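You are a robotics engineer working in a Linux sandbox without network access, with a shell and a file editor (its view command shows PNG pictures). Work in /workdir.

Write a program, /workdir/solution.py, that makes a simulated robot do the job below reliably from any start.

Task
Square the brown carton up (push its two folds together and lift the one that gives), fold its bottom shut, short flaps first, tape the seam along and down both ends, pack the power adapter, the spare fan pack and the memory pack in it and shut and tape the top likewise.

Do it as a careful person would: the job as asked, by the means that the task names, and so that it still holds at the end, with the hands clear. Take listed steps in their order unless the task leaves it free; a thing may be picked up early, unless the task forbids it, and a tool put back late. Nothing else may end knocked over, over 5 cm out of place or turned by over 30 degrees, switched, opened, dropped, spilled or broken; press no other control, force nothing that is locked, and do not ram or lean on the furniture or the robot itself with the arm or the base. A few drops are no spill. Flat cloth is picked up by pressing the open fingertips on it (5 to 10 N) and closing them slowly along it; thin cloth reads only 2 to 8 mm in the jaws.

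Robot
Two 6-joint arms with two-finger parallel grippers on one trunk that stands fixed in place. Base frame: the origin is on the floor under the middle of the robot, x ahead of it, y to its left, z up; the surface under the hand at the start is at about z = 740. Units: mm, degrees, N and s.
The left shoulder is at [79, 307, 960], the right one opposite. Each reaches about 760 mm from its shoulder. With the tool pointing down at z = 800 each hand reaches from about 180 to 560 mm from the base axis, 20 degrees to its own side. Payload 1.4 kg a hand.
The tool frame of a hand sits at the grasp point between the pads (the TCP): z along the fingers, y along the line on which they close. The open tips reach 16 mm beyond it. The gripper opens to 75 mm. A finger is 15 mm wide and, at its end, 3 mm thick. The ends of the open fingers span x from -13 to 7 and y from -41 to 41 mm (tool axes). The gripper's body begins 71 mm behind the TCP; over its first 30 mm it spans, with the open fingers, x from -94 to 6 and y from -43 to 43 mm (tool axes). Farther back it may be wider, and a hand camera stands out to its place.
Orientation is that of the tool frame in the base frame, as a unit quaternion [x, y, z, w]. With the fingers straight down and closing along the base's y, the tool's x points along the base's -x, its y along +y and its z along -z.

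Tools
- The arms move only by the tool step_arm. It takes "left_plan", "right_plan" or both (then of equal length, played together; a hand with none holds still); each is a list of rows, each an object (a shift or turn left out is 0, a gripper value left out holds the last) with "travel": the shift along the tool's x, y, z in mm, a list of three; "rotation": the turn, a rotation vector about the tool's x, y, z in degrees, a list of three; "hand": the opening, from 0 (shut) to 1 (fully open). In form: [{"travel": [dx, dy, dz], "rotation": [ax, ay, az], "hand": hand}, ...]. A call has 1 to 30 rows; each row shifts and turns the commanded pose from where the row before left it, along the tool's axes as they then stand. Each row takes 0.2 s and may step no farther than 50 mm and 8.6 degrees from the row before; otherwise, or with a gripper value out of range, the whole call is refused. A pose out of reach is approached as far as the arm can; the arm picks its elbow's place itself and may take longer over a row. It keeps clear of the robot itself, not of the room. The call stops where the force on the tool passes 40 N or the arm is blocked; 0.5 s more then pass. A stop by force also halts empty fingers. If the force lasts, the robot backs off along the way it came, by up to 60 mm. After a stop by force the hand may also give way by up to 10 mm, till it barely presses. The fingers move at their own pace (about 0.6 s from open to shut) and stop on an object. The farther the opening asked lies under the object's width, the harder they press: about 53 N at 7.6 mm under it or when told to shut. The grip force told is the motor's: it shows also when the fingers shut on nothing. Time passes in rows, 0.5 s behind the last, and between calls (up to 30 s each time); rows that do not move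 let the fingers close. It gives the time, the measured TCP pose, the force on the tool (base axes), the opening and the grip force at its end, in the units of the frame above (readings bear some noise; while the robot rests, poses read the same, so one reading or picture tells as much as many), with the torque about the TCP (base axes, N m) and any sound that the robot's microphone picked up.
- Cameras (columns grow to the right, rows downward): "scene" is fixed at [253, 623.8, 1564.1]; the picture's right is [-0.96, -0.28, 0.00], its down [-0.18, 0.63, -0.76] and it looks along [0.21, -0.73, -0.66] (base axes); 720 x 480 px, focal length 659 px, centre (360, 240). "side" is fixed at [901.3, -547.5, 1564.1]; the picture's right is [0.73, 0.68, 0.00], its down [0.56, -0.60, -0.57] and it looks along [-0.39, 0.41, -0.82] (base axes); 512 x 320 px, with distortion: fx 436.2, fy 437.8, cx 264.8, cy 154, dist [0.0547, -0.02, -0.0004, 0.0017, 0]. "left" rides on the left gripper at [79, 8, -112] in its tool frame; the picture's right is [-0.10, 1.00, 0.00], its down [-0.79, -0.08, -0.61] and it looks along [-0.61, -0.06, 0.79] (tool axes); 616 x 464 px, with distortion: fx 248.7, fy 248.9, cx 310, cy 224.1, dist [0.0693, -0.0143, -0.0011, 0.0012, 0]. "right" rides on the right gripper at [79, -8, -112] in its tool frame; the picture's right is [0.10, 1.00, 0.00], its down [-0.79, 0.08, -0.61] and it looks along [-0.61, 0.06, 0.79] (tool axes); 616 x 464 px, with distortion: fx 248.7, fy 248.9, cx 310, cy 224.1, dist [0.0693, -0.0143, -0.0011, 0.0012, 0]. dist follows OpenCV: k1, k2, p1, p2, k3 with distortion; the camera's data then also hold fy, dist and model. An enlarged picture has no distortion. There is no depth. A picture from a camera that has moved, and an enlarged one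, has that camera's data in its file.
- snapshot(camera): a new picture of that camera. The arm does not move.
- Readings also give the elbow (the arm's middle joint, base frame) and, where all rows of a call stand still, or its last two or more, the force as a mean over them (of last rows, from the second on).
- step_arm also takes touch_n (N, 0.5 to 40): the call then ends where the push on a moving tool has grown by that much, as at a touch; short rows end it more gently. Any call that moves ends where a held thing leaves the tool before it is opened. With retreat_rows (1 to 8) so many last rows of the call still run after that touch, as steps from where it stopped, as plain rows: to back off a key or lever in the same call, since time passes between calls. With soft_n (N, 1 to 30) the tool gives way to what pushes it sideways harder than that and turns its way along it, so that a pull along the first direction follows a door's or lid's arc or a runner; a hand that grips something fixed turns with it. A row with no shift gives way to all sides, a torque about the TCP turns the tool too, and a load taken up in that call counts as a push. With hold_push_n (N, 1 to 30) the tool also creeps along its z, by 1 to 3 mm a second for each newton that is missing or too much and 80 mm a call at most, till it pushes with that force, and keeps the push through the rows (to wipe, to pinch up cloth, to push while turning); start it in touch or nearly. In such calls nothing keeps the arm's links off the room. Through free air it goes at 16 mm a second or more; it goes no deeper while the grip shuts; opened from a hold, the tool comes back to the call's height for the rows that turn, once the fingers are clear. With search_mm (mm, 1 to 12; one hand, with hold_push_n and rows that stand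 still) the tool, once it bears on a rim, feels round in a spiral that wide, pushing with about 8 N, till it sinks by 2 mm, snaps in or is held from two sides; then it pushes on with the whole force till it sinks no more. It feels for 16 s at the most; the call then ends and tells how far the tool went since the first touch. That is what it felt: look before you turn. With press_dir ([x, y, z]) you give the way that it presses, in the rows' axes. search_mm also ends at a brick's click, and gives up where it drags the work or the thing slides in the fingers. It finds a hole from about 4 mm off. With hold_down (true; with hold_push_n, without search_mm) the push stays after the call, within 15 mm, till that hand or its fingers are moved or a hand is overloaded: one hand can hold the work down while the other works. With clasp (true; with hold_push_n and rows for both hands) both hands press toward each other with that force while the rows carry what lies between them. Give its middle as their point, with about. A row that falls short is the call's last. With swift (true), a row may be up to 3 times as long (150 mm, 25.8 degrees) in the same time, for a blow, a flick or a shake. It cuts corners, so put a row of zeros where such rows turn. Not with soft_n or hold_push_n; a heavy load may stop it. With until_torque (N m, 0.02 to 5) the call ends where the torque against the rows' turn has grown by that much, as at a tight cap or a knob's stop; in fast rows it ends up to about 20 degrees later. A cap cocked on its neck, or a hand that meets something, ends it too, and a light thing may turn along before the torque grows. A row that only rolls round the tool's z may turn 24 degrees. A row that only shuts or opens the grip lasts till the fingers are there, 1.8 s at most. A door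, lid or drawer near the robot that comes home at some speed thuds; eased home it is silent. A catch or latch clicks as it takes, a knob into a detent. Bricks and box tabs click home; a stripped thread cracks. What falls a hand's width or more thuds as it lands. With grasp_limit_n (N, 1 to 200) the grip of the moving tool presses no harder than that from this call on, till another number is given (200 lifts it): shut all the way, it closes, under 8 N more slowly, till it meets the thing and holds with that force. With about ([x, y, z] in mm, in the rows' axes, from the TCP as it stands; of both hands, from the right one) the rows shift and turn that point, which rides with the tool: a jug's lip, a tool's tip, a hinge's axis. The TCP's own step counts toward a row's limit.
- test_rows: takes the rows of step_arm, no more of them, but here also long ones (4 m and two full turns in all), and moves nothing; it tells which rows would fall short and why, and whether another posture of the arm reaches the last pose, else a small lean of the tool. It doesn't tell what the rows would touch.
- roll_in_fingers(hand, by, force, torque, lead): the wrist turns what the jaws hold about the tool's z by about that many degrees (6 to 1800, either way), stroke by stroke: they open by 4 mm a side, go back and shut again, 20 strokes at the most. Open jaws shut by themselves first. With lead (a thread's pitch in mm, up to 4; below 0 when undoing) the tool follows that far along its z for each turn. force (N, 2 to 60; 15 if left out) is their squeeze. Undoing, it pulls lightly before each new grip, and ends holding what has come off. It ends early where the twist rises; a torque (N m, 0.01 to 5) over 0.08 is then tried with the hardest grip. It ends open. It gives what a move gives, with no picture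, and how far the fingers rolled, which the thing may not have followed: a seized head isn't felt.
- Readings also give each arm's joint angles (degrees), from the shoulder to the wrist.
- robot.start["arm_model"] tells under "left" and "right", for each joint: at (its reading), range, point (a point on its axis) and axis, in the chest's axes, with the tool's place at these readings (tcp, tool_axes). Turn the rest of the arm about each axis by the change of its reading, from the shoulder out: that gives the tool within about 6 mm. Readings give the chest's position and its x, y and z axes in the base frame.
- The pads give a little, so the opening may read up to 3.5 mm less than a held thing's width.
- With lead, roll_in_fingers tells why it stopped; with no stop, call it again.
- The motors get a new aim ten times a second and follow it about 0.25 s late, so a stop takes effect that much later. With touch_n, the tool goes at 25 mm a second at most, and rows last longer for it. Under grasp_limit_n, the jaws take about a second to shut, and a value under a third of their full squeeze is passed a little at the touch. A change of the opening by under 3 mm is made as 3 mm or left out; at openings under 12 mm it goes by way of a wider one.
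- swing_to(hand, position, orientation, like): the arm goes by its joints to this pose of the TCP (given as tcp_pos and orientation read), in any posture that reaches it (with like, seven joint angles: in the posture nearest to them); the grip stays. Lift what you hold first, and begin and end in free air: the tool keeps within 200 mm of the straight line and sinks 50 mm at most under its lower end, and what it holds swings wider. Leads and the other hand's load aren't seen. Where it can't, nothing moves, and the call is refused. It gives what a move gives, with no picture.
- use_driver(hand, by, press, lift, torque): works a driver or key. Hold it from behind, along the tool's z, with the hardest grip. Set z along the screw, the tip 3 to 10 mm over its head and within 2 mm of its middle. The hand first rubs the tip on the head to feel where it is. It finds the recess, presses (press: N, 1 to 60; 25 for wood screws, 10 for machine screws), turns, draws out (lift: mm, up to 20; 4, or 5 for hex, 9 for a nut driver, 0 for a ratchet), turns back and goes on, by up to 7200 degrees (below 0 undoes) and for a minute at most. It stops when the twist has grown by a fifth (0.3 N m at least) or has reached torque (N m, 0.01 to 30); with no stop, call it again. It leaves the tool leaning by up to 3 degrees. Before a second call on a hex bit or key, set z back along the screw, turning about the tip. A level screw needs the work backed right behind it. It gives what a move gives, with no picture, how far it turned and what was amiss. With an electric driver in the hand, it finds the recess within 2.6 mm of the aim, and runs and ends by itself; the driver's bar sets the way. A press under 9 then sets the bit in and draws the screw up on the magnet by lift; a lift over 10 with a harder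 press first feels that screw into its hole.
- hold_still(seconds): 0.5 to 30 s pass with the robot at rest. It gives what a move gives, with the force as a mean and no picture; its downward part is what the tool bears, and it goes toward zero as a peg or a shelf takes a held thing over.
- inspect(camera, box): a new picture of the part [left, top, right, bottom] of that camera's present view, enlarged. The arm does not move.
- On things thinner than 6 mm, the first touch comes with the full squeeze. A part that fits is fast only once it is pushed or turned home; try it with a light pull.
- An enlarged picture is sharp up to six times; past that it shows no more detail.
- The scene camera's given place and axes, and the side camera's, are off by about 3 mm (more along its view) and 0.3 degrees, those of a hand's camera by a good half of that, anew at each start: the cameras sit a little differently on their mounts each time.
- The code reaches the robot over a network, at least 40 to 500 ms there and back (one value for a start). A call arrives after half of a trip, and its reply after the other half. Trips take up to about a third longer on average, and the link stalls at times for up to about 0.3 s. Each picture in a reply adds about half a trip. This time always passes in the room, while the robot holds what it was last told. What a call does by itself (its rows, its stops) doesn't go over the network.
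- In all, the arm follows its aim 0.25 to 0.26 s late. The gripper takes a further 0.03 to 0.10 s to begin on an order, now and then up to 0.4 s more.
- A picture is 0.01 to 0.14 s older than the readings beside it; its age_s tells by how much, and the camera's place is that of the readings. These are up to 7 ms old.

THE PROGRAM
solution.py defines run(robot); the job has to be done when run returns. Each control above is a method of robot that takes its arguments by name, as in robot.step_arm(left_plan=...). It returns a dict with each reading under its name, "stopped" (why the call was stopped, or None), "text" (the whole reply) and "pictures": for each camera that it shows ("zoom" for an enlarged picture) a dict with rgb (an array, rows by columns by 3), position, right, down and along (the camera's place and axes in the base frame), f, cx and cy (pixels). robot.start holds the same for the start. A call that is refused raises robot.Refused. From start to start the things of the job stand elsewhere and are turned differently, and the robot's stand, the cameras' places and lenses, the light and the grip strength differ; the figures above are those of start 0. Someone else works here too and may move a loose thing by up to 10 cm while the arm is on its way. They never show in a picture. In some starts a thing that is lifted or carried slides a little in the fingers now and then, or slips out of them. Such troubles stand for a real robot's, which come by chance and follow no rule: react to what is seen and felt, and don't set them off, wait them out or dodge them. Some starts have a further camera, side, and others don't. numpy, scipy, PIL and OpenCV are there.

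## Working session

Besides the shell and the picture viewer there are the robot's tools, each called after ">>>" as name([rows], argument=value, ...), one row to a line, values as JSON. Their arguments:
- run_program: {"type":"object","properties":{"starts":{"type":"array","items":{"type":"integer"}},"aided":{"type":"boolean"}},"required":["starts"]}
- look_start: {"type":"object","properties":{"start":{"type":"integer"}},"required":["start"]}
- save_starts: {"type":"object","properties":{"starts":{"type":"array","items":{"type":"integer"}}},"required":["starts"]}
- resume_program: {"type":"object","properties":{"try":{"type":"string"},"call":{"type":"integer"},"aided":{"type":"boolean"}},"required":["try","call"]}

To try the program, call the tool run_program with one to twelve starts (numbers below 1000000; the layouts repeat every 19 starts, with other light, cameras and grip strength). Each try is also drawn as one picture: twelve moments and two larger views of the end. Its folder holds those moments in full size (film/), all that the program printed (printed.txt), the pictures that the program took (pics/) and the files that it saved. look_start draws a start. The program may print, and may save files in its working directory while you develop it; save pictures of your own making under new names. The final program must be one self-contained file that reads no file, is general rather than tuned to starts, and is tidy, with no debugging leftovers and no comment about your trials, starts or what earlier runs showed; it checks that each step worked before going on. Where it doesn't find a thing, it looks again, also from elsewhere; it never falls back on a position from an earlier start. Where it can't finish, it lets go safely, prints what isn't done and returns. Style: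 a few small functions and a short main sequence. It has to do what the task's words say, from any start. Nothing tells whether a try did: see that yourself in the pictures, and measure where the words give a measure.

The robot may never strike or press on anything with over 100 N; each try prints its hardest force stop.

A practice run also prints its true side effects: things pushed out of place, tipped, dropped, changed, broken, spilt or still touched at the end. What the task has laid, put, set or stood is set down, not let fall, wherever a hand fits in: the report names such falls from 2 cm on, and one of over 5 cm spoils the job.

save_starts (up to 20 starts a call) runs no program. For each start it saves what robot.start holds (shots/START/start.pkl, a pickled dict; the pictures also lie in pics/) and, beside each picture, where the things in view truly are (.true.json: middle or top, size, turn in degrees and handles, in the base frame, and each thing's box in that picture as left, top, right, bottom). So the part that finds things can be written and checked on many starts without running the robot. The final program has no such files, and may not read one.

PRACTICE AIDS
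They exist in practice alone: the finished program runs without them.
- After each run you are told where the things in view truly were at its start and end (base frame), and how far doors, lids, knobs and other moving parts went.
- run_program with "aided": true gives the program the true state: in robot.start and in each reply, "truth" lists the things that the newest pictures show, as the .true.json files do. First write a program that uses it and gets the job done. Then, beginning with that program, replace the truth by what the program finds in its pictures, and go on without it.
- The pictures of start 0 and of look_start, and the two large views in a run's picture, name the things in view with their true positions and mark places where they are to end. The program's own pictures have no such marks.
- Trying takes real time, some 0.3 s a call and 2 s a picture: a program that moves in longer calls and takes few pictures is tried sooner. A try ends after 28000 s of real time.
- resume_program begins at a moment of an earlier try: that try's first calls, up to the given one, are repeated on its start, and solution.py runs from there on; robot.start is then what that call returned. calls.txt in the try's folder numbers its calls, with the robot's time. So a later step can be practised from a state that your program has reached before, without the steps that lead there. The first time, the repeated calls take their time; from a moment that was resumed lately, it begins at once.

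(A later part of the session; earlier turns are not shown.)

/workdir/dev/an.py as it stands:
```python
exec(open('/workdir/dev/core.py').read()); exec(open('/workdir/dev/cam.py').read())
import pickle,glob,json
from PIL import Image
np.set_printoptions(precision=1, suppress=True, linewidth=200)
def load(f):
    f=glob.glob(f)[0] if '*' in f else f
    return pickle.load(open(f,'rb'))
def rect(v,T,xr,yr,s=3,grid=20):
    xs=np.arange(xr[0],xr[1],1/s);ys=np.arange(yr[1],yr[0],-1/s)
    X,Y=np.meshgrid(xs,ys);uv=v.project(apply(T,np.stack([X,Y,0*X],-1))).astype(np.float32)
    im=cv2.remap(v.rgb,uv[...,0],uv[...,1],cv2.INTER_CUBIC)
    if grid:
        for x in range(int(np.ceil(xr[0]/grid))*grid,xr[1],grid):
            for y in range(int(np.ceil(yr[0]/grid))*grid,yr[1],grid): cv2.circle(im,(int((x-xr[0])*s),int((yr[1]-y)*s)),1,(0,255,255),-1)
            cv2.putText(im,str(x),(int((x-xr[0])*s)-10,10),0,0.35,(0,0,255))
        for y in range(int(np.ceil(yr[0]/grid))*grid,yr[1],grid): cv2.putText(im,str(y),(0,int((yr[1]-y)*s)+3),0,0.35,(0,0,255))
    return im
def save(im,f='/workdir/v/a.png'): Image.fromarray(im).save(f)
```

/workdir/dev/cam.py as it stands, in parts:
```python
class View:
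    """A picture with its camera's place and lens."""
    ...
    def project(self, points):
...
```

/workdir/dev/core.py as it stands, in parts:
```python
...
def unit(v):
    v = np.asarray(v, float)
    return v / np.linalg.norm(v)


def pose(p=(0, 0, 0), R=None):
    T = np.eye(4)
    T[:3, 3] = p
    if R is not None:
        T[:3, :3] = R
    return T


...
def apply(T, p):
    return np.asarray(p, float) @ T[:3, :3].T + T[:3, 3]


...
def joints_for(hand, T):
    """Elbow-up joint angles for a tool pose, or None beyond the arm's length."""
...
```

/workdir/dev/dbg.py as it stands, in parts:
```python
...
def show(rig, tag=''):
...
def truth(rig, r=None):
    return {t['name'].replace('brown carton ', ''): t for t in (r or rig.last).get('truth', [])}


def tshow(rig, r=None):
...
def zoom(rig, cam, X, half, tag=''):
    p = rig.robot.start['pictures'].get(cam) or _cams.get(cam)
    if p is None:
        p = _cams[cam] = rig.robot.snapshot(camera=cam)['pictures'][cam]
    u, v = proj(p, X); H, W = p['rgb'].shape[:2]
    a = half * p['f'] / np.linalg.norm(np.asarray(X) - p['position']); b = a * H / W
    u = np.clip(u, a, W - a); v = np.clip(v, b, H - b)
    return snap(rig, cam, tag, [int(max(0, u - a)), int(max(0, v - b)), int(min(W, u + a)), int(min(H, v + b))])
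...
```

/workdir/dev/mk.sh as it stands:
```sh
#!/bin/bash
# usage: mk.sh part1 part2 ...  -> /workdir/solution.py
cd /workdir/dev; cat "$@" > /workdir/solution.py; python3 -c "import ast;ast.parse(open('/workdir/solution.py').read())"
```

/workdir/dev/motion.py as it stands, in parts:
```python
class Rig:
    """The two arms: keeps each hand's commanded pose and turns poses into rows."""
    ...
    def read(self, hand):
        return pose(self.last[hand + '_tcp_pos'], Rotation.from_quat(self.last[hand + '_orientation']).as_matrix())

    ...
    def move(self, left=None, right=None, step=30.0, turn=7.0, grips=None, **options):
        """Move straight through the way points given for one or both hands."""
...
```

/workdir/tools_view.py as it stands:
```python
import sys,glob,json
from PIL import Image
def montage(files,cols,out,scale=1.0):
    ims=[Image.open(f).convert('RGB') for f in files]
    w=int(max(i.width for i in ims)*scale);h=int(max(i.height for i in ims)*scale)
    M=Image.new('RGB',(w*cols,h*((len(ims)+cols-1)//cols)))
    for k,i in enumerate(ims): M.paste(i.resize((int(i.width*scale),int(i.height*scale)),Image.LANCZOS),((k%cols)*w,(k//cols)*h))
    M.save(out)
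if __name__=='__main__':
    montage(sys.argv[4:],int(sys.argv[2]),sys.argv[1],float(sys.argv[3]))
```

View /workdir/v/a.png

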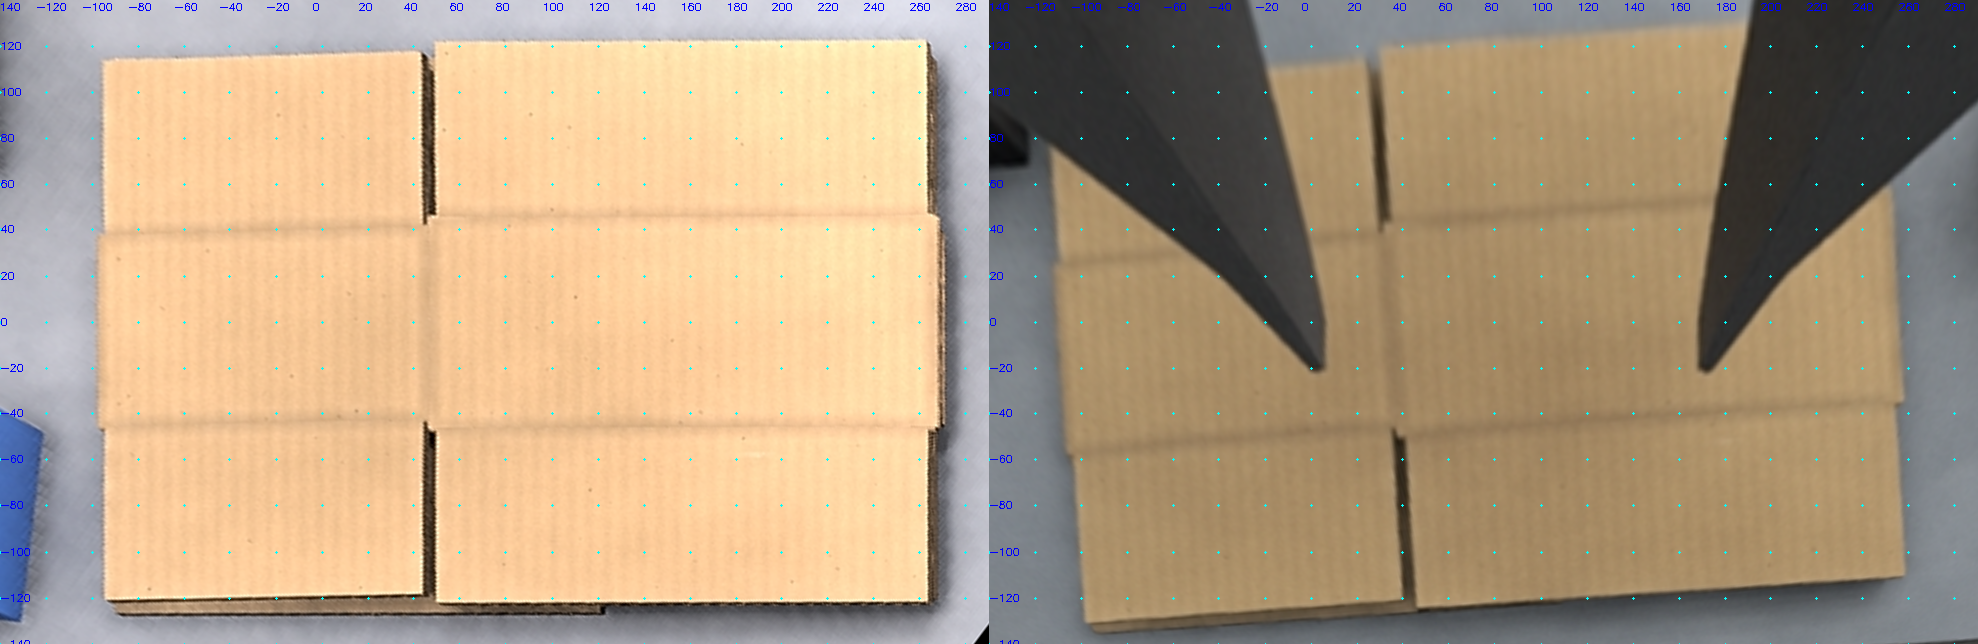

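>>> run_program(starts=[1])

```text
start 1: the program ran to its end; ended at 18 s after 16 calls; force stops 0; side effects: none; picture: runs/005_start1/film.png
truly, at the start (base frame, mm): brown carton middle [430.0, -105.0, 750.0], turned -90.0 degrees; power adapter middle [510.0, 75.0, 763.0], turned 26.0 degrees; brown carton inside top [390.0, -105.0, 826.0], turned -90.0 degrees; spare fan pack middle [349.0, 150.0, 761.0], turned 178.0 degrees; memory pack middle [450.0, 245.0, 758.0], turned 96.0 degrees; brown carton front bottom flap middle [346.0, -105.0, 750.0], turned to 0.0 degrees (shut 90.0, open 0.0); brown carton left bottom flap middle [350.0, -70.0, 756.0], turned to 0.0 degrees (shut 90.0, open 0.0); brown carton back bottom flap middle [346.0, -255.0, 759.0], turned to 0.0 degrees (shut 90.0, open 0.0); brown carton left wall middle [430.0, -70.0, 756.0], turned to 2.0 degrees (shut 90.0, open 0.0); brown carton right bottom flap middle [350.0, -290.0, 752.0], turned to -0.0 degrees (shut 90.0, open 0.0); brown carton back wall middle [430.0, -255.0, 759.0], turned to 178.0 degrees (shut 90.0, open 0.0); grey work board middle [460.0, -180.0, 744.0], turned -90.0 degrees; brown carton right wall middle [430.0, -290.0, 752.0], turned to 2.0 degrees (shut 90.0, open 0.0); brown carton left top flap middle [510.0, -70.0, 756.0], turned to 0.0 degrees (shut 90.0, open 0.0); brown carton front top flap middle [514.0, -105.0, 750.0], turned to 0.0 degrees (shut 90.0, open 0.0); brown carton back top flap middle [514.0, -255.0, 759.0], turned to 0.0 degrees (shut 90.0, open 0.0)
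truly, at the end (base frame, mm): brown carton middle [430.0, -105.0, 750.0], turned -90.0 degrees; power adapter middle [510.0, 75.0, 763.0], turned 26.0 degrees; brown carton inside top [390.0, -105.0, 826.0], turned -90.0 degrees; spare fan pack middle [349.0, 150.0, 761.0], turned 178.0 degrees; memory pack middle [450.0, 245.0, 758.0], turned 96.0 degrees; brown carton front bottom flap middle [346.0, -105.0, 750.0], turned to 0.0 degrees (shut 90.0, open 0.0); grey work board middle [460.0, -180.0, 744.0], turned -90.0 degrees; brown carton left wall middle [430.0, -70.0, 756.0], turned to 2.0 degrees (shut 90.0, open 0.0); brown carton left bottom flap middle [350.0, -70.0, 756.0], turned to 0.0 degrees (shut 90.0, open 0.0); brown carton back wall middle [430.0, -255.0, 759.0], turned to 178.0 degrees (shut 90.0, open 0.0); brown carton back bottom flap middle [346.0, -255.0, 759.0], turned to 0.0 degrees (shut 90.0, open 0.0); brown carton front top flap middle [514.0, -105.0, 750.0], turned to 0.0 degrees (shut 90.0, open 0.0); brown carton left top flap middle [510.0, -70.0, 756.0], turned to 0.0 degrees (shut 90.0, open 0.0); brown carton right wall middle [430.0, -290.0, 752.0], turned to 2.0 degrees (shut 90.0, open 0.0); brown carton right bottom flap middle [350.0, -290.0, 752.0], turned to -0.0 degrees (shut 90.0, open 0.0); brown carton back top flap middle [514.0, -255.0, 759.0], turned to 0.0 degrees (shut 90.0, open 0.0)
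truly, parts that move: brown carton front bottom flap turns from 90 (shut) to 0 (open) degrees: 0 at the start, 0 to 0 on the way, 0 at the end; brown carton left bottom flap turns from 90 (shut) to 0 (open) degrees: 0 at the start, 0 to 0 on the way, 0 at the end; brown carton back bottom flap turns from 90 (shut) to 0 (open) degrees: 0 at the start, 0 to 0 on the way, 0 at the end; brown carton left wall turns from 90 (shut) to 0 (open) degrees: 2 at the start, 2 to 2 on the way, 2 at the end; brown carton right bottom flap turns from 90 (shut) to 0 (open) degrees: -0 at the start, -0 to -0 on the way, -0 at the end; brown carton back wall turns from 90 (shut) to 0 (open) degrees: 178 at the start, 178 to 178 on the way, 178 at the end; brown carton right wall turns from 90 (shut) to 0 (open) degrees: 2 at the start, 2 to 2 on the way, 2 at the end; brown carton left top flap turns from 90 (shut) to 0 (open) degrees: 0 at the start, 0 to 0 on the way, 0 at the end
 t=2.9 | l [355.7 173.8 960.9] err [0. 0. 0.] [0. 0. 0.] F [0.4 0.  0.5] w 75.0 | r [ 398.3 -147.2  872. ] err [-1.7  2.8  2. ] [-0.1  0.2 -0.1] F [-3.1 -1.2  0.1] w 75.0 
 t=6.9 | l [355.7 173.9 961. ] err [0.  0.1 0.1] [0. 0. 0.] F [-0.4  0.6 -0.1] w 75.0 | r [ 400.2 -150.9  868.2] err [ 0.2 -0.9 -1.8] [-0.2  0.5 -0.5] F [0.2 0.6 0. ] w 75.0 
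 t=13.0 | l [355.8 173.9 961. ] err [0.1 0.1 0.1] [0. 0. 0.] F [0.1 0.2 0.7] w 75.0 | r [ 398.7 -149.3  868.5] err [-1.3  0.7 -1.5] [-0.2  0.2  0.5] F [1.6 0.4 0.8] w 0.0 
 t=17.1 | l [355.8 173.9 961. ] err [0.1 0.1 0.1] [0. 0. 0.] F [-0.7  0.2 -0.2] w 75.0 | r [ 398.5 -150.8  869.4] err [-1.5 -0.8 -0.6] [ 0.   0.3 -0.6] F [2.4 0.8 0.2] w 0.0
```

```bash
cd /workdir/dev; python3 - <<'E'
exec(open('/workdir/dev/an.py').read())
ims=[]
for f in sorted(glob.glob('/workdir/runs/005_start1/s0*_scene.pkl')):
    d=load(f);v=View(d['pic']);l=d['last']
    T=pose(l['right_tcp_pos'],Rotation.from_quat(l['right_orientation']).as_matrix())
    im=v.rgb.copy()
    im=(255*(im/255.)**0.7).astype(np.uint8)
    def line(a,b,c): 
        u=v.project(apply(T,[a,b])).round().astype(int);cv2.line(im,tuple(u[0]),tuple(u[1]),c,1)
    for z in (-71,-101):
        c=[(-94,-43,z),(6,-43,z),(6,43,z),(-94,43,z)]
        for i in range(4): line(c[i],c[(i+1)%4],(255,0,0))
    line((0,-41,16),(0,41,16),(0,255,0));line((0,0,0),(0,0,16),(0,255,0));line((79,-8,-112),(-44,0,-131),(0,255,255))
    ims.append(im)
save(np.vstack([np.hstack(ims[:2]),np.hstack(ims[2:])]))
E
```

```text
(no output)
```

View /workdir/v/a.png

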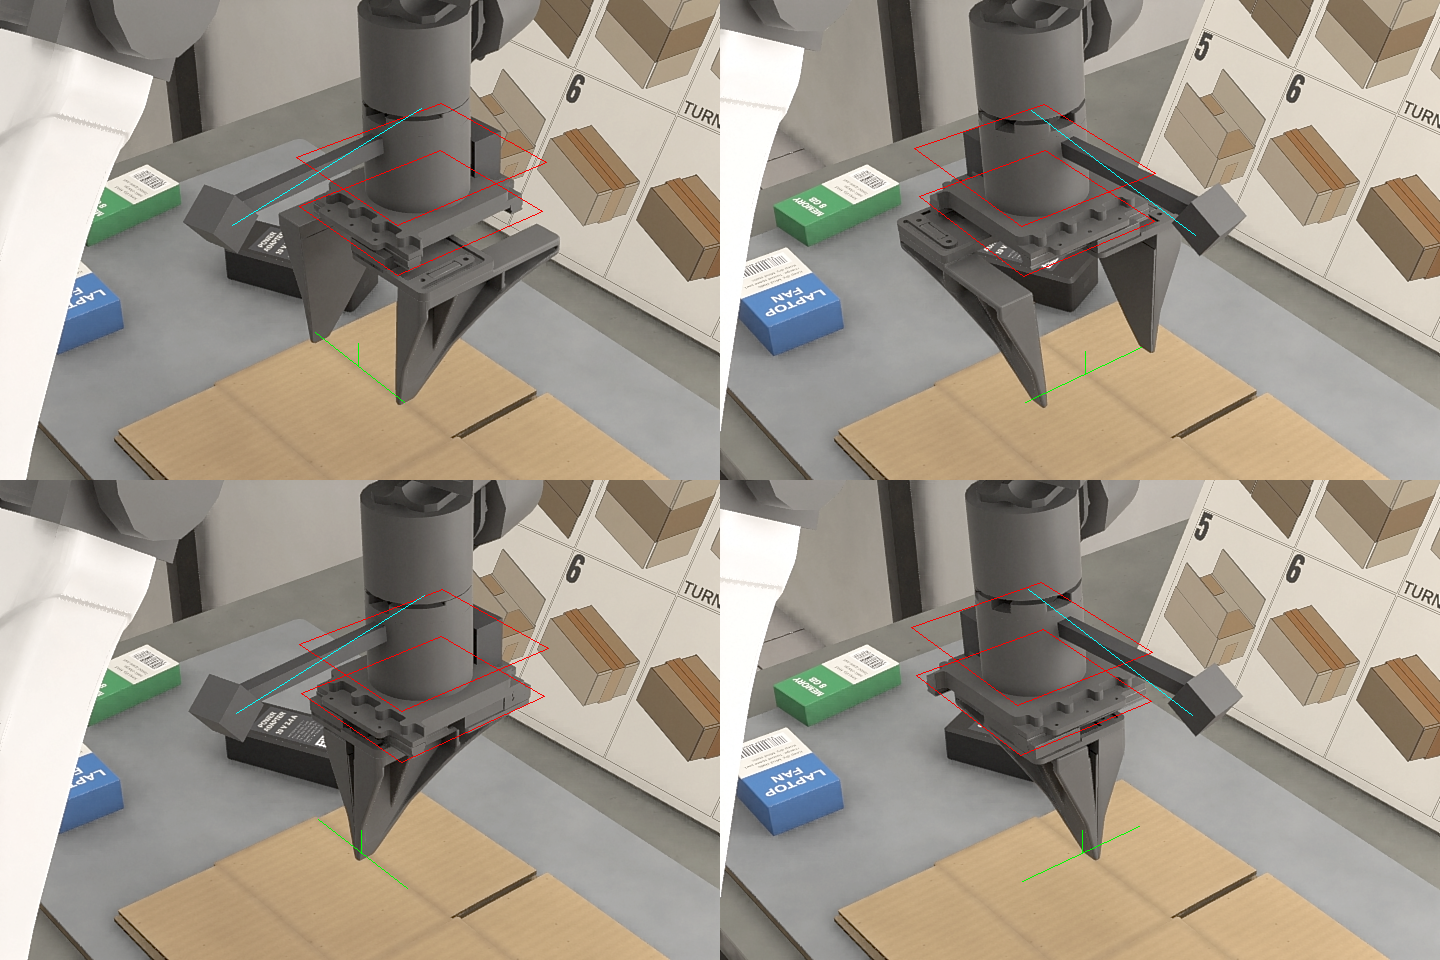

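```bash
cd /workdir/dev; cat >> core.py <<'E'


def aim(z, x):
    """Tool axes with the fingers along z and the camera's side as near to x as may be."""
    z = unit(z)
    x = unit(np.asarray(x, float) - z * np.dot(x, z))
    return np.column_stack([x, np.cross(z, x), z])


def tip_at(p, R):
    """Tool pose that puts the finger tips at p."""
    return pose(np.asarray(p, float) - R @ (0, 0, 16), R)
E
cat > e3.py <<'E'

def run(robot):
    g = Rig(robot)
    c = np.array(truth(g)['brown carton']['centre'])
    RL = aim((0.25, -0.55, -1), (-1, 0.3, 0)); RR = aim((0, 0.45, -1), (-0.3, 1, 0))
    L = lambda dy, z: tip_at((c[0], c[1] + 112 + dy, z), RL)
    Rr = lambda dy, z: tip_at((c[0], c[1] - 262 + dy, z), RR)
    print(joints_for('left', L(0, 748)), joints_for('right', Rr(0, 748)))
    g.move(L(15, 830), Rr(-20, 830), grips={'left': 0, 'right': 0}); show(g)
    for z in (765, 755, 750, 745, 740):
        g.move(L(15, z), Rr(-20, z), step=15); show(g, z)
    g.move(L(15, 748), Rr(-20, 748), step=15); show(g)
    tshow(g, zoom(g, 'scene', c + (0, -75, 50), 320))
    for d in (0, 5, 10, 15):
        g.move(L(-d, 748), Rr(d, 748), step=5); show(g, d); tshow(g)
    tshow(g, zoom(g, 'scene', c + (0, -75, 50), 320))
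    for a in (10, 20, 30, 45, 60, 75, 90, 105, 120):
        g.move(L(-8, 748), Rr(150 - 150 * math.cos(math.radians(a)) + 12, 750 + 150 * math.sin(math.radians(a)) * 0.9), step=10); show(g, a); tshow(g)
        if a in (30, 60, 90, 120): tshow(g, zoom(g, 'scene', c + (0, -75, 50), 320))
    g.move(pose((0, 60, 80)) @ g.cmd['left'], pose((0, -60, 80)) @ g.cmd['right'], step=10); tshow(g)
    g.last = robot.hold_still(seconds=10); tshow(g)
    tshow(g, zoom(g, 'scene', c + (0, -75, 50), 320))
E
./mk.sh core.py motion.py dbg.py e3.py
```

```text
(no output)
```

>>> run_program(starts=[4], aided=true)

```text
start 4: the program ran to its end; ended at 43 s after 29 calls; force stops 0; side effects: none; picture: runs/006_start4/film.png
truly, at the start (base frame, mm): brown carton middle [430.0, -105.0, 750.0], turned -90.0 degrees; power adapter middle [544.0, 69.0, 763.0], turned -1.0 degrees; brown carton inside top [390.0, -105.0, 826.0], turned -90.0 degrees; spare fan pack middle [401.0, 140.0, 761.0], turned 161.0 degrees; memory pack middle [487.0, 242.0, 758.0], turned -82.0 degrees; brown carton front bottom flap middle [346.0, -105.0, 750.0], turned to 0.0 degrees (shut 90.0, open 0.0); brown carton left bottom flap middle [350.0, -70.0, 756.0], turned to 0.0 degrees (shut 90.0, open 0.0); brown carton back bottom flap middle [346.0, -255.0, 759.0], turned to 0.0 degrees (shut 90.0, open 0.0); brown carton right bottom flap middle [350.0, -290.0, 752.0], turned to -0.0 degrees (shut 90.0, open 0.0); brown carton left wall middle [430.0, -70.0, 756.0], turned to 2.0 degrees (shut 90.0, open 0.0); brown carton back wall middle [430.0, -255.0, 759.0], turned to 178.0 degrees (shut 90.0, open 0.0); grey work board middle [460.0, -180.0, 744.0], turned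 -90.0 degrees; brown carton right wall middle [430.0, -290.0, 752.0], turned to 2.0 degrees (shut 90.0, open 0.0); brown carton left top flap middle [510.0, -70.0, 756.0], turned to 0.0 degrees (shut 90.0, open 0.0); brown carton front top flap middle [514.0, -105.0, 750.0], turned to 0.0 degrees (shut 90.0, open 0.0); brown carton back top flap middle [514.0, -255.0, 759.0], turned to 0.0 degrees (shut 90.0, open 0.0)
truly, at the end (base frame, mm): brown carton middle [430.0, -108.0, 750.0], turned -90.0 degrees; power adapter middle [544.0, 69.0, 763.0], turned -1.0 degrees; brown carton inside top [391.0, -108.0, 826.0], turned -90.0 degrees; spare fan pack middle [401.0, 140.0, 761.0], turned 161.0 degrees; memory pack middle [487.0, 242.0, 758.0], turned -82.0 degrees; brown carton left wall middle [430.0, -73.0, 756.0], turned to 2.0 degrees (shut 90.0, open 0.0); brown carton left bottom flap middle [350.0, -73.0, 756.0], turned to 0.0 degrees (shut 90.0, open 0.0); brown carton left top flap middle [510.0, -74.0, 756.0], turned to 0.0 degrees (shut 90.0, open 0.0); brown carton back wall middle [430.0, -258.0, 759.0], turned to 178.0 degrees (shut 90.0, open 0.0); brown carton front bottom flap middle [346.0, -108.0, 750.0], turned to 0.0 degrees (shut 90.0, open 0.0); brown carton front top flap middle [514.0, -109.0, 750.0], turned to 0.0 degrees (shut 90.0, open 0.0); grey work board middle [460.0, -180.0, 744.0], turned -90.0 degrees; brown carton back top flap middle [513.0, -259.0, 759.0], turned to 0.0 degrees (shut 90.0, open 0.0); brown carton back bottom flap middle [346.0, -258.0, 759.0], turned to 0.0 degrees (shut 90.0, open 0.0); brown carton right wall middle [430.0, -294.0, 752.0], turned to 2.0 degrees (shut 90.0, open 0.0); brown carton right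 top flap middle [509.0, -294.0, 752.0], turned to -0.0 degrees (shut 90.0, open 0.0)
truly, parts that move: brown carton front bottom flap turns from 90 (shut) to 0 (open) degrees: 0 at the start, 0 to 0 on the way, 0 at the end; brown carton left bottom flap turns from 90 (shut) to 0 (open) degrees: 0 at the start, 0 to 0 on the way, 0 at the end; brown carton back bottom flap turns from 90 (shut) to 0 (open) degrees: 0 at the start, 0 to 0 on the way, 0 at the end; brown carton right bottom flap turns from 90 (shut) to 0 (open) degrees: -0 at the start, -0 to -0 on the way, -0 at the end; brown carton left wall turns from 90 (shut) to 0 (open) degrees: 2 at the start, 2 to 2 on the way, 2 at the end; brown carton back wall turns from 90 (shut) to 0 (open) degrees: 178 at the start, 178 to 178 on the way, 178 at the end; brown carton right wall turns from 90 (shut) to 0 (open) degrees: 2 at the start, 2 to 2 on the way, 2 at the end; brown carton left top flap turns from 90 (shut) to 0 (open) degrees: 0 at the start, 0 to 0 on the way, 0 at the end
=2 ribo=-0 rito=-0 riwa=2
     brown carton: [430.0, -108.0, 750.0] y-90.0 t0; inside: [391.0, -108.0, 826.0] y-90.0 tNone; babo=0 bato=0 bawa=178 frbo=0 frto=0 lebo=0 leto=0 lewa=2 ribo=-0 rito=-0 riwa=2
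75 t=23.8 | l [430.9   6.4 768.9] err [ 4.3 -0.1  7.2] [ 0.1 -0.5  0.7] F [0.4 1.2 3.1] w 0.0 | r [ 430.  -252.3  892.2] err [ 0.  -1.9 -2.8] [-0.2  0.3  0.1] F [ 0.4 -1.1  0.3] w 0.0 
     brown carton: [430.0, -108.0, 750.0] y-90.0 t0; inside: [391.0, -108.0, 826.0] y-90.0 tNone; babo=0 bato=0 bawa=178 frbo=0 frto=0 lebo=0 leto=0 lewa=2 ribo=-0 rito=-0 riwa=2
90 t=25.3 | l [430.9   6.4 768.9] err [ 4.3 -0.1  7.2] [ 0.1 -0.5  0.7] F [-0.1  0.9  3.6] w 0.0 | r [ 429.7 -214.1  896.5] err [-0.3 -2.5 -3.1] [-0.3  0.2  0.1] F [ 1.8 -0.9  0.7] w 0.0 
     brown carton: [430.0, -108.0, 750.0] y-90.0 t0; inside: [391.0, -108.0, 826.0] y-90.0 tNone; babo=0 bato=0 bawa=178 frbo=0 frto=0 lebo=0 leto=0 lewa=2 rito=-0 riwa=2
     brown carton: [430.0, -108.0, 750.0] y-90.0 t0; inside: [391.0, -108.0, 826.0] y-90.0 tNone; babo=0 bato=0 bawa=178 frbo=0 frto=0 lebo=0 leto=0 lewa=2 rito=-0 riwa=2
105 t=27.3 | l [430.9   6.4 768.9] err [ 4.3 -0.1  7.2] [ 0.1 -0.5  0.7] F [-0.2  0.3  3.4] w 0.0 | r [ 429.2 -174.7  893.1] err [-0.8 -2.  -1.9] [-0.2  0.3  0.1] F [ 2.5 -0.1  0.1] w 0.0 
     brown carton: [430.0, -108.0, 750.0] y-90.0 t0; inside: [391.0, -108.0, 826.0] y-90.0 tNone; babo=0 bato=0 bawa=178 frbo=0 frto=0 lebo=0 leto=0 lewa=2 rito=-0 riwa=2
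120 t=28.8 | l [430.9   6.4 768.9] err [ 4.3 -0.1  7.2] [ 0.1 -0.5  0.7] F [0.3 0.8 4.1] w 0.0 | r [ 430.5 -136.8  883.8] err [ 0.5 -0.2  2.3] [ 0.1 -0.4  0.1] F [ 0.1 -0.6  1.7] w 0.0 
     brown carton: [430.0, -108.0, 750.0] y-90.0 t0; inside: [391.0, -108.0, 826.0] y-90.0 tNone; babo=0 bato=0 bawa=178 frbo=0 frto=0 lebo=0 leto=0 lewa=2 rito=-0 riwa=2
     brown carton: [430.0, -108.0, 750.0] y-90.0 t0; inside: [391.0, -108.0, 826.0] y-90.0 tNone; babo=0 bato=0 bawa=178 frbo=0 frto=0 lebo=0 leto=0 lewa=2 rito=-0 riwa=2
     brown carton: [430.0, -108.0, 750.0] y-90.0 t0; inside: [391.0, -108.0, 826.0] y-90.0 tNone; babo=0 bato=0 bawa=178 frbo=0 frto=0 lebo=0 leto=0 lewa=2 rito=-0 riwa=2
     brown carton: [430.0, -108.0, 750.0] y-90.0 t0; inside: [391.0, -108.0, 826.0] y-90.0 tNone; babo=0 bato=0 bawa=178 frbo=0 frto=0 lebo=0 leto=0 lewa=2 rito=-0 riwa=2
     brown carton: [430.0, -108.0, 750.0] y-90.0 t0; inside: [391.0, -108.0, 826.0] y-90.0 tNone; babo=0 bato=0 bawa=178 frbo=0 frto=0 lebo=0 leto=0 lewa=2 rito=-0 riwa=2
```

```bash
cd /workdir; grep -v "brown carton" runs/006_start4/printed.txt | head -14; python3 tools_view.py v/a.png 3 0.8 runs/006_start4/s0[123]*.png
cat >> dev/dbg.py <<'E'
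import builtins
_log = open('log.txt', 'w')
def print(*a, **k):
    builtins.print(*a, **k, file=_log, flush=True)
E
```

```text
[29.8 44.5 99.9  9.5 72.4 21.5] [-25.1  53.6  85.7  51.5  68.2  44.6]
 t=2.8 | l [426.2  27.7 847. ] err [-0.4 -1.8  3.3] [ 0.2 -0.5  0.1] F [ 1.4  0.5 -0.3] w 0.0 | r [ 426.8 -392.3  845.1] err [-3.2  1.3  0.5] [-0.3 -0.2  0.5] F [-4.3  2.6  0.4] w 0.0 
765 t=4.6 | l [428.4  28.3 781.8] err [ 1.8 -1.2  3.1] [ 0.1 -0.6  0.1] F [1.5 0.2 0.2] w 0.0 | r [ 431.5 -391.7  794.1] err [ 1.5  1.9 14.5] [ 0.3 -0.6  0.3] F [-2.2 -0.1  7.1] w 0.0 
755 t=5.4 | l [427.   29.1 771.2] err [ 0.4 -0.4  2.5] [ 0.3 -0.4  0.1] F [ 0.3 -0.3  0.1] w 0.0 | r [ 431.6 -391.6  793.1] err [ 1.6  2.  23.5] [ 0.4 -0.7  0.2] F [-2.8  0.4  8.8] w 0.0 
750 t=6.3 | l [427.5  28.3 768.4] err [ 0.9 -1.2  4.7] [ 0.2 -0.5  0.1] F [ 0.1 -0.1  1.1] w 0.0 | r [ 431.6 -392.   793. ] err [ 1.6  1.6 28.4] [ 0.5 -0.5  0.2] F [-3.7  0.8 11.7] w 0.0 
745 t=7.2 | l [427.8  28.  768. ] err [ 1.2 -1.5  9.3] [-0.4 -0.3 -0. ] F [-2.   1.6  4.2] w 0.0 | r [ 431.9 -392.3  792.8] err [ 1.9  1.3 33.2] [ 0.7 -0.7  0.3] F [-4.3  0.1 14.1] w 0.0 
740 t=8.1 | l [427.4  27.8 767.7] err [ 0.8 -1.7 14. ] [-0.8 -0.1 -0.1] F [-1.6  2.7  6.9] w 0.0 | r [ 432.1 -392.2  792.7] err [ 2.1  1.4 38.1] [ 1.  -0.8  0.1] F [-4.3  0.8 16. ] w 0.0 
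 t=9.0 | l [427.6  27.7 768.4] err [ 1.  -1.8  6.7] [-0.8 -0.1 -0.1] F [0.1 0.  2.1] w 0.0 | r [ 431.9 -392.   793.4] err [ 1.9  1.6 30.8] [ 1.  -0.8  0.3] F [-2.7  0.5 12.4] w 0.0 
0 t=11.0 | l [429.7  18.3 768.2] err [3.1 3.8 6.5] [-0.  -0.2  0.2] F [-1.4  2.3  2.1] w 0.0 | r [ 433.8 -388.   791.1] err [  3.8 -14.4  28.5] [-0.9 -1.3 -0.7] F [-3.3 -4.  13.9] w 0.0 
5 t=12.1 | l [429.7  10.4 769.3] err [3.1 0.9 7.6] [-0.2 -0.6  0.1] F [ 0.6 -0.7  1.4] w 0.0 | r [ 434.4 -386.6  789.7] err [  4.4 -18.   27.1] [-1.8 -1.3 -1. ] F [-2.9 -3.4 15.1] w 0.0 
10 t=13.0 | l [429.7   9.4 768.7] err [3.1 4.9 7. ] [ 0.  -0.3  0.4] F [-0.3  2.   0.8] w 0.0 | r [ 435.1 -385.   788.9] err [  5.1 -21.4  26.3] [-2.6 -1.5 -1.2] F [-2.2 -6.7 16. ] w 0.0 
15 t=14.0 | l [430.6   6.3 768.7] err [4.  6.8 7. ] [ 0.6 -0.3  0.7] F [-0.6  2.9  2.9] w 0.0 | r [ 435.8 -383.1  787.6] err [  5.8 -24.5  25. ] [-3.3 -1.5 -1.6] F [-3.4 -6.4 15.7] w 0.0 
10 t=15.8 | l [430.9   6.5 768.9] err [ 4.3 -0.   7.2] [ 0.1 -0.5  0.7] F [0.4 2.3 3. ] w 0.0 | r [ 432.9 -363.3  790.7] err [ 2.9 -4.   2.7] [-1.3 -0.8  0.1] F [-0.5 -0.1  0.1] w 0.0 
20 t=17.1 | l [430.9   6.4 768.9] err [ 4.3 -0.1  7.2] [ 0.1 -0.5  0.7] F [0.1 1.1 3.4] w 0.0 | r [ 429.3 -354.7  807.6] err [-0.7 -2.2 -3.2] [-0.4  0.1  0.1] F [ 0.4 -0.8 -0.2] w 0.0 
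```

View /workdir/v/a.png

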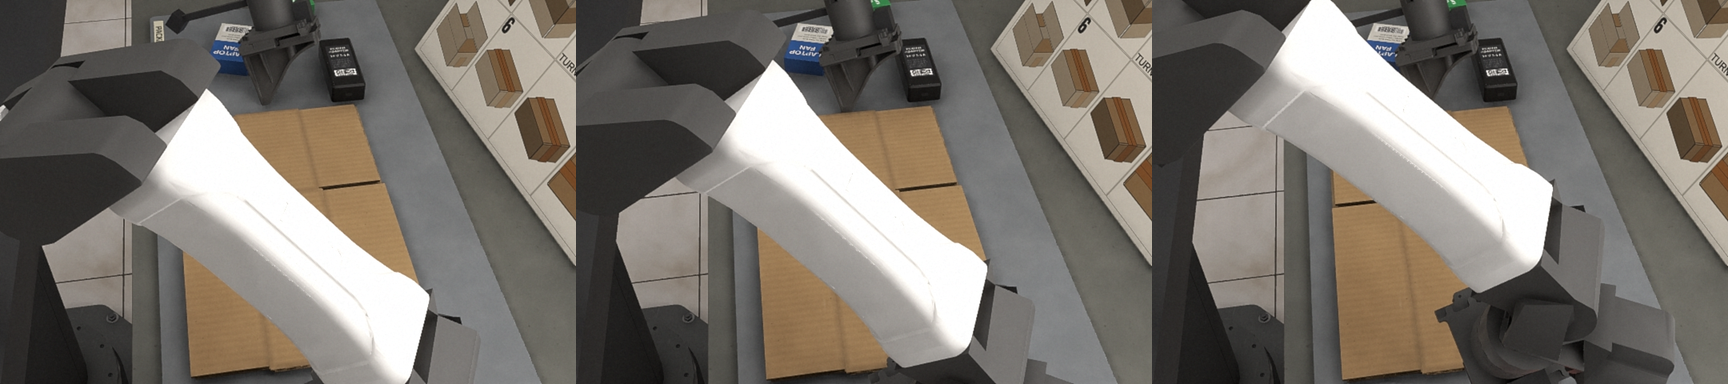

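```bash
cd /workdir/dev; cat > e3.py <<'E'

def run(robot):
    g = Rig(robot)
    c = np.array(truth(g)['brown carton']['centre'])
    RL = aim((0.25, -0.55, -1), (-1, 0.3, 0)); RR = aim((0, 0.4, -1), (-1, 0, 0))
    L = lambda dy, z: tip_at((c[0], c[1] + 112 + dy, z), RL)
    Rr = lambda dy, z: tip_at((c[0], c[1] - 262 + dy, z), RR) @ pose((0, 37, 0))
    print(joints_for('left', L(0, 748)), joints_for('right', Rr(0, 748)))
    g.move(L(15, 830), Rr(-15, 830), grips={'left': 0, 'right': 75}); show(g)
    for z in (765, 740):
        g.move(L(15, z), Rr(-15, z), step=15); show(g, z)
    g.move(L(15, 748), Rr(-15, 748), step=15); show(g)
    tshow(g, zoom(g, 'side', c + (0, -75, 50), 320))
    for d in (0, 5, 10, 15):
        g.move(L(-d, 748), Rr(d, 748), step=5); show(g, d); tshow(g)
    tshow(g, zoom(g, 'side', c + (0, -75, 50), 320))
    for a in (10, 20, 30, 45, 60, 75, 90, 105, 120):
        g.move(L(-8, 748), Rr(150 - 150 * math.cos(math.radians(a)) + 12, 750 + 150 * math.sin(math.radians(a)) * 0.9), step=10); show(g, a); tshow(g)
        if a in (30, 60, 90, 120): tshow(g, zoom(g, 'side', c + (0, -75, 50), 320))
    g.move(pose((0, 60, 80)) @ g.cmd['left'], pose((0, -60, 80)) @ g.cmd['right'], step=10); tshow(g)
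    g.last = robot.hold_still(seconds=10); tshow(g)
    tshow(g, zoom(g, 'side', c + (0, -75, 50), 320))
E
./mk.sh core.py motion.py dbg.py e3.py
cat > /workdir/last.sh <<'E'
#!/bin/bash
# last.sh cols scale [glob]: montage of the newest run's pictures
cd /workdir; d=$(ls -d runs/* | tail -1); echo $d
python3 tools_view.py v/a.png ${1:-3} ${2:-0.8} $d/${3:-s[0-9]*.png}
E
chmod +x /workdir/last.sh
```

```text
(no output)
```

>>> run_program(starts=[4], aided=true)

```text
start 4: the program ran to its end; ended at 40 s after 26 calls; force stops 0; side effects: parcel right is still touched; picture: runs/007_start4/film.png
truly, at the start (base frame, mm): brown carton middle [430.0, -105.0, 750.0], turned -90.0 degrees; power adapter middle [544.0, 69.0, 763.0], turned -1.0 degrees; brown carton inside top [390.0, -105.0, 826.0], turned -90.0 degrees; spare fan pack middle [401.0, 140.0, 761.0], turned 161.0 degrees; memory pack middle [487.0, 242.0, 758.0], turned -82.0 degrees; brown carton front bottom flap middle [346.0, -105.0, 750.0], turned to 0.0 degrees (shut 90.0, open 0.0); brown carton left bottom flap middle [350.0, -70.0, 756.0], turned to 0.0 degrees (shut 90.0, open 0.0); brown carton back bottom flap middle [346.0, -255.0, 759.0], turned to 0.0 degrees (shut 90.0, open 0.0); brown carton right bottom flap middle [350.0, -290.0, 752.0], turned to -0.0 degrees (shut 90.0, open 0.0); brown carton left wall middle [430.0, -70.0, 756.0], turned to 2.0 degrees (shut 90.0, open 0.0); brown carton back wall middle [430.0, -255.0, 759.0], turned to 178.0 degrees (shut 90.0, open 0.0); grey work board middle [460.0, -180.0, 744.0], turned -90.0 degrees; brown carton right wall middle [430.0, -290.0, 752.0], turned to 2.0 degrees (shut 90.0, open 0.0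); brown carton left top flap middle [510.0, -70.0, 756.0], turned to 0.0 degrees (shut 90.0, open 0.0); brown carton front top flap middle [514.0, -105.0, 750.0], turned to 0.0 degrees (shut 90.0, open 0.0); brown carton back top flap middle [514.0, -255.0, 759.0], turned to 0.0 degrees (shut 90.0, open 0.0)
truly, at the end (base frame, mm): brown carton middle [422.0, 19.0, 810.0], turned -91.0 degrees; power adapter middle [548.0, 163.0, 763.0], turned -6.0 degrees; brown carton inside top [383.0, 62.0, 875.0], turned -91.0 degrees; spare fan pack middle [396.0, 164.0, 761.0], turned 159.0 degrees; memory pack middle [487.0, 242.0, 758.0], turned -82.0 degrees; brown carton left wall middle [422.0, 52.0, 796.0], turned to 2.0 degrees (shut 90.0, open 0.0); brown carton right wall middle [420.0, -134.0, 915.0], turned to 2.0 degrees (shut 90.0, open 0.0); brown carton left top flap middle [502.0, 51.0, 795.0], turned to 0.9 degrees (shut 90.0, open 0.0); brown carton left bottom flap middle [342.0, 54.0, 797.0], turned to 0.0 degrees (shut 90.0, open 0.0); brown carton front top flap middle [506.0, 18.0, 809.0], turned to -0.6 degrees (shut 90.0, open 0.0); brown carton back wall middle [421.0, -101.0, 901.0], turned to 178.0 degrees (shut 90.0, open 0.0); brown carton right top flap middle [500.0, -135.0, 914.0], turned to 0.0 degrees (shut 90.0, open 0.0); brown carton front bottom flap middle [338.0, 21.0, 811.0], turned to -0.0 degrees (shut 90.0, open 0.0); brown carton right bottom flap middle [340.0, -132.0, 915.0], turned to -0.0 degrees (shut 90.0, open 0.0); brown carton back top flap middle [504.0, -102.0, 900.0], turned to 0.0 degrees (shut 90.0, open 0.0); brown carton back bottom flap middle [337.0, -99.0, 901.0], turned to 0.0 degrees (shut 90.0, open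 0.0)
truly, parts that move: brown carton front bottom flap turns from 90 (shut) to 0 (open) degrees: 0 at the start, 0 to 0 on the way, -0 at the end; brown carton left bottom flap turns from 90 (shut) to 0 (open) degrees: 0 at the start, 0 to 0 on the way, 0 at the end; brown carton back bottom flap turns from 90 (shut) to 0 (open) degrees: 0 at the start, 0 to 0 on the way, 0 at the end; brown carton right bottom flap turns from 90 (shut) to 0 (open) degrees: -0 at the start, -0 to -0 on the way, -0 at the end; brown carton left wall turns from 90 (shut) to 0 (open) degrees: 2 at the start, 2 to 2 on the way, 2 at the end; brown carton back wall turns from 90 (shut) to 0 (open) degrees: 178 at the start, 178 to 178 on the way, 178 at the end; brown carton right wall turns from 90 (shut) to 0 (open) degrees: 2 at the start, 2 to 2 on the way, 2 at the end; brown carton left top flap turns from 90 (shut) to 0 (open) degrees: 0 at the start, 0 to 0.9 on the way, 0.9 at the end
```

```bash
cd /workdir; ./last.sh 4 0.9; cat $(ls -d runs/* | tail -1)/log.txt | sed 's/brown carton: //; s/inside.*None;//' | uniq
```

```text
runs/007_start4
[29.8 44.5 99.9  9.5 72.4 21.5] [-13.6  48.3  86.6  50.4  68.8 -14.6]
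 t=2.6 | l [424.1  28.3 842.9] err [-2.5 -1.2 -0.8] [0.7 0.3 0.2] F [-2.4  2.4 -0.7] w 0.0 | r [ 427.6 -353.2  858.9] err [-2.4  0.4  0.3] [-0.2 -0.1 -0.1] F [-4.5  1.9 -0.1] w 75.0 
765 t=4.3 | l [427.8  28.7 781. ] err [ 1.2 -0.8  2.3] [ 0.  -0.4  0.4] F [-0.2  1.1  0.9] w 0.0 | r [ 431.5 -354.1  795.9] err [ 1.5 -0.5  2.3] [-0.2 -0.3 -0.1] F [ 0.8 -0.1  1.2] w 75.0 
740 t=5.4 | l [428.2  27.2 767.8] err [ 1.6 -2.3 14.1] [-0.8 -0.4  0.2] F [-2.8  2.4  5.7] w 0.0 | r [ 431.8 -350.1  784. ] err [ 1.8  3.5 15.4] [ 0.7 -0.4  0. ] F [-0.7  1.1  4.1] w 74.8 
 t=6.3 | l [427.5  26.1 768.4] err [ 0.9 -3.4  6.7] [-0.8 -0.3  0. ] F [-2.7  2.7  2.2] w 0.0 | r [ 431.3 -348.5  783.8] err [1.3 5.1 7.2] [ 0.9 -0.2  0.1] F [-0.2  2.   3.3] w 74.8 
     [430.0, -105.0, 750.0] y-90.0 t0;  red tape gun: [455.0, -485.0, 779.0] y6.0 t6; babo=0 bato=0 bawa=178 frbo=0 lebo=0 leto=0 lewa=2 ribo=-0 rito=-0 riwa=2
0 t=8.2 | l [429.1  17.5 768.6] err [2.5 3.  6.9] [-0.1 -0.2  0.6] F [-1.4  0.9  2.9] w 0.0 | r [ 431.5 -338.   778.8] err [1.5 0.6 2.2] [ 0.7 -0.3 -0.1] F [ 1.  -1.2 -1. ] w 75.0 
     [430.0, -105.0, 750.0] y-90.0 t0;  red tape gun: [456.0, -489.0, 777.0] y6.0 t0; babo=0 bato=0 bawa=178 frto=0 lebo=0 leto=0 lewa=2 ribo=-0 rito=-0 riwa=2
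5 t=9.2 | l [428.5  12.5 768.7] err [1.9 3.  7. ] [-0.1 -0.3  0.5] F [-1.9  2.2  3. ] w 0.0 | r [ 430.3 -333.9  776.7] err [ 0.3 -0.3  0.1] [ 0.3 -0.1 -0.2] F [ 1.5 -1.7  0.5] w 75.0 
     [430.0, -105.0, 750.0] y-90.0 t0;  babo=0 bato=0 bawa=178 frbo=0 frto=0 lebo=0 leto=0 lewa=2 ribo=-0 rito=-0 riwa=2
10 t=10.2 | l [429.8  10.1 768.8] err [3.2 5.6 7.1] [-0.  -0.2  0.8] F [-2.3  4.2  5.6] w 0.0 | r [ 430.7 -333.2  776.4] err [ 0.7 -4.6 -0.2] [ 0.1 -0.  -0.4] F [ 0.5 -0.8  1.1] w 75.0 
     [430.0, -105.0, 750.0] y-90.0 t0;  babo=0 bato=0 bawa=178 frbo=0 frto=0 lebo=0 leto=0 lewa=2 ribo=-0 rito=-0 riwa=2
15 t=11.2 | l [429.9   9.2 769. ] err [3.3 9.7 7.3] [ 0.4 -0.1  1. ] F [-3.1  4.4  1.4] w 0.0 | r [ 430.6 -332.4  775.8] err [ 0.6 -8.8 -0.8] [-0.8 -0.1 -0.2] F [ 0.6 -2.   3.3] w 75.0 
     [430.0, -105.0, 750.0] y-90.0 t0;  babo=0 bato=0 bawa=178 frbo=0 frto=0 lebo=0 leto=0 lewa=2 ribo=-0 rito=-0 riwa=2
10 t=12.9 | l [430.1   9.7 768.9] err [3.5 3.2 7.2] [ 0.4 -0.2  0.9] F [0.  2.2 4.8] w 0.0 | r [ 428.6 -332.1  795.8] err [-1.4 -7.8 -6.2] [-0.8 -0.1 -0.2] F [ 0.6 -1.3 -0.8] w 75.0 
     [430.0, -105.0, 755.0] y-90.0 t3;  babo=0 bato=0 bawa=178 frbo=0 frto=0 lebo=0 leto=0 lewa=2 ribo=-0 rito=-0 riwa=2
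20 t=14.2 | l [430.1   9.6 768.8] err [3.5 3.1 7.1] [ 0.5 -0.1  0.9] F [0.3 2.6 5.5] w 0.0 | r [ 430.8 -329.2  818.1] err [  0.8 -11.7  -6.7] [-1.8 -0.4  0. ] F [ 1.8 -3.8 -0.9] w 75.0 
     [430.0, -104.0, 762.0] y-90.0 t6;  babo=0 bato=0 bawa=178 frbo=0 frto=0 lebo=0 leto=0 lewa=2 ribo=-0 rito=-0 riwa=2
30 t=15.4 | l [430.1   9.6 768.8] err [3.5 3.1 7.1] [ 0.5 -0.1  0.9] F [0.4 2.8 4.7] w 0.0 | r [ 431.3 -324.5  839.9] err [  1.3 -18.   -6.2] [-3.2 -0.7 -0. ] F [ 0.3 -3.5 -0.3] w 75.0 
     [430.0, -103.0, 769.0] y-90.0 t10;  babo=0 bato=0 bawa=178 frbo=0 frto=0 lebo=0 leto=0 lewa=2 ribo=-0 rito=-0 riwa=2
45 t=17.3 | l [430.2   9.9 768.7] err [3.6 3.4 7. ] [ 0.4 -0.1  1. ] F [-0.5  1.9  5.6] w 0.0 | r [ 433.2 -315.5  867.6] err [  3.2 -32.8  -6.5] [-6.1 -1.3 -0. ] F [-0.7 -6.8  1. ] w 75.0 
     [431.0, -102.0, 778.0] y-90.0 t15;  babo=0 bato=0 bawa=178 frbo=0 frto=0 lebo=0 leto=0 lewa=2 ribo=-0 rito=-0 riwa=2
60 t=18.8 | l [431.3  12.4 768.7] err [4.7 5.9 7. ] [ 0.5 -0.   1.2] F [-0.8  4.1  6.1] w 0.0 | r [ 434.3 -302.5  890.6] err [  4.3 -50.9  -4.9] [-9.9 -1.8 -0.1] F [ -1.4 -10.8   2.1] w 75.0 
     [432.0, -97.0, 785.0] y-90.0 t19;  babo=0 bato=0 bawa=178 frbo=0 frto=0 lebo=0 leto=0 lewa=2 ribo=-0 rito=-0 riwa=2
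75 t=20.6 | l [437.3  23.4 768.5] err [10.7 16.9  6.8] [ 2.  -0.5  2.9] F [-0.6  6.4  6.8] w 0.0 | r [ 428.7 -280.8  905.4] err [ -1.3 -65.4  -3.6] [-13.1  -0.7  -0.6] F [ -0.4 -13.9   4. ] w 75.0 
     [434.0, -82.0, 790.0] y-92.0 t22;  babo=0 bato=0 bawa=178 frbo=0 frto=0 lebo=0 leto=0 lewa=2 ribo=-0 rito=-0 riwa=2
90 t=22.1 | l [438.4  25.4 768.6] err [11.8 18.9  6.9] [ 2.6 -0.7  3.1] F [-0.9  7.5  9. ] w 0.0 | r [ 427.1 -269.7  911.9] err [ -2.9 -93.1  -1.7] [-19.2  -0.3  -0.8] F [ -2.  -18.3   6.1] w 75.0 
     [434.0, -78.0, 794.0] y-93.0 t24;  babo=0 bato=0 bawa=178 frbo=0 frto=-0 lebo=0 leto=0 lewa=2 ribo=-0 rito=-0 riwa=2
105 t=24.0 | l [443.4  35.5 768.3] err [16.8 29.   6.6] [ 4.1 -1.2  4.3] F [ 0.2 10.  10. ] w 0.0 | r [ 423.1 -252.3  913.9] err [  -6.9 -114.5    4.9] [-23.9   0.   -1.3] F [ -4.1 -22.2   8.6] w 75.0 
     [437.0, -66.0, 795.0] y-95.0 t25;  babo=0 bato=0 bawa=178 frbo=0 frto=-0 lebo=0 leto=0 lewa=2 ribo=-0 rito=-0 riwa=2
120 t=25.5 | l [445.9  42.7 768.2] err [19.3 36.2  6.5] [ 5.7 -1.6  5.1] F [ 0.5 11.1 11.6] w 0.0 | r [ 418.3 -243.   904.4] err [ -11.7 -141.4    8.9] [-29.7   1.6  -1.7] F [ -3.6 -27.3  10.8] w 75.0 
     [437.0, -58.0, 794.0] y-96.0 t24;  babo=0 bato=0 bawa=178 frbo=0 frto=-0 lebo=0 leto=1 lewa=2 ribo=-0 rito=-0 riwa=2
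     [437.0, -57.0, 794.0] y-96.0 t24;  babo=0 bato=0 bawa=178 frbo=0 frto=-0 lebo=0 leto=1 lewa=2 ribo=-0 rito=-0 riwa=2
     [422.0, 20.0, 810.0] y-91.0 t33;  babo=0 bato=0 bawa=178 frbo=-0 frto=-1 lebo=0 leto=1 lewa=2 ribo=-0 rito=0 riwa=2
     [422.0, 19.0, 810.0] y-91.0 t33;  babo=0 bato=0 bawa=178 frbo=-0 frto=-1 lebo=0 leto=1 lewa=2 ribo=-0 rito=0 riwa=2
```

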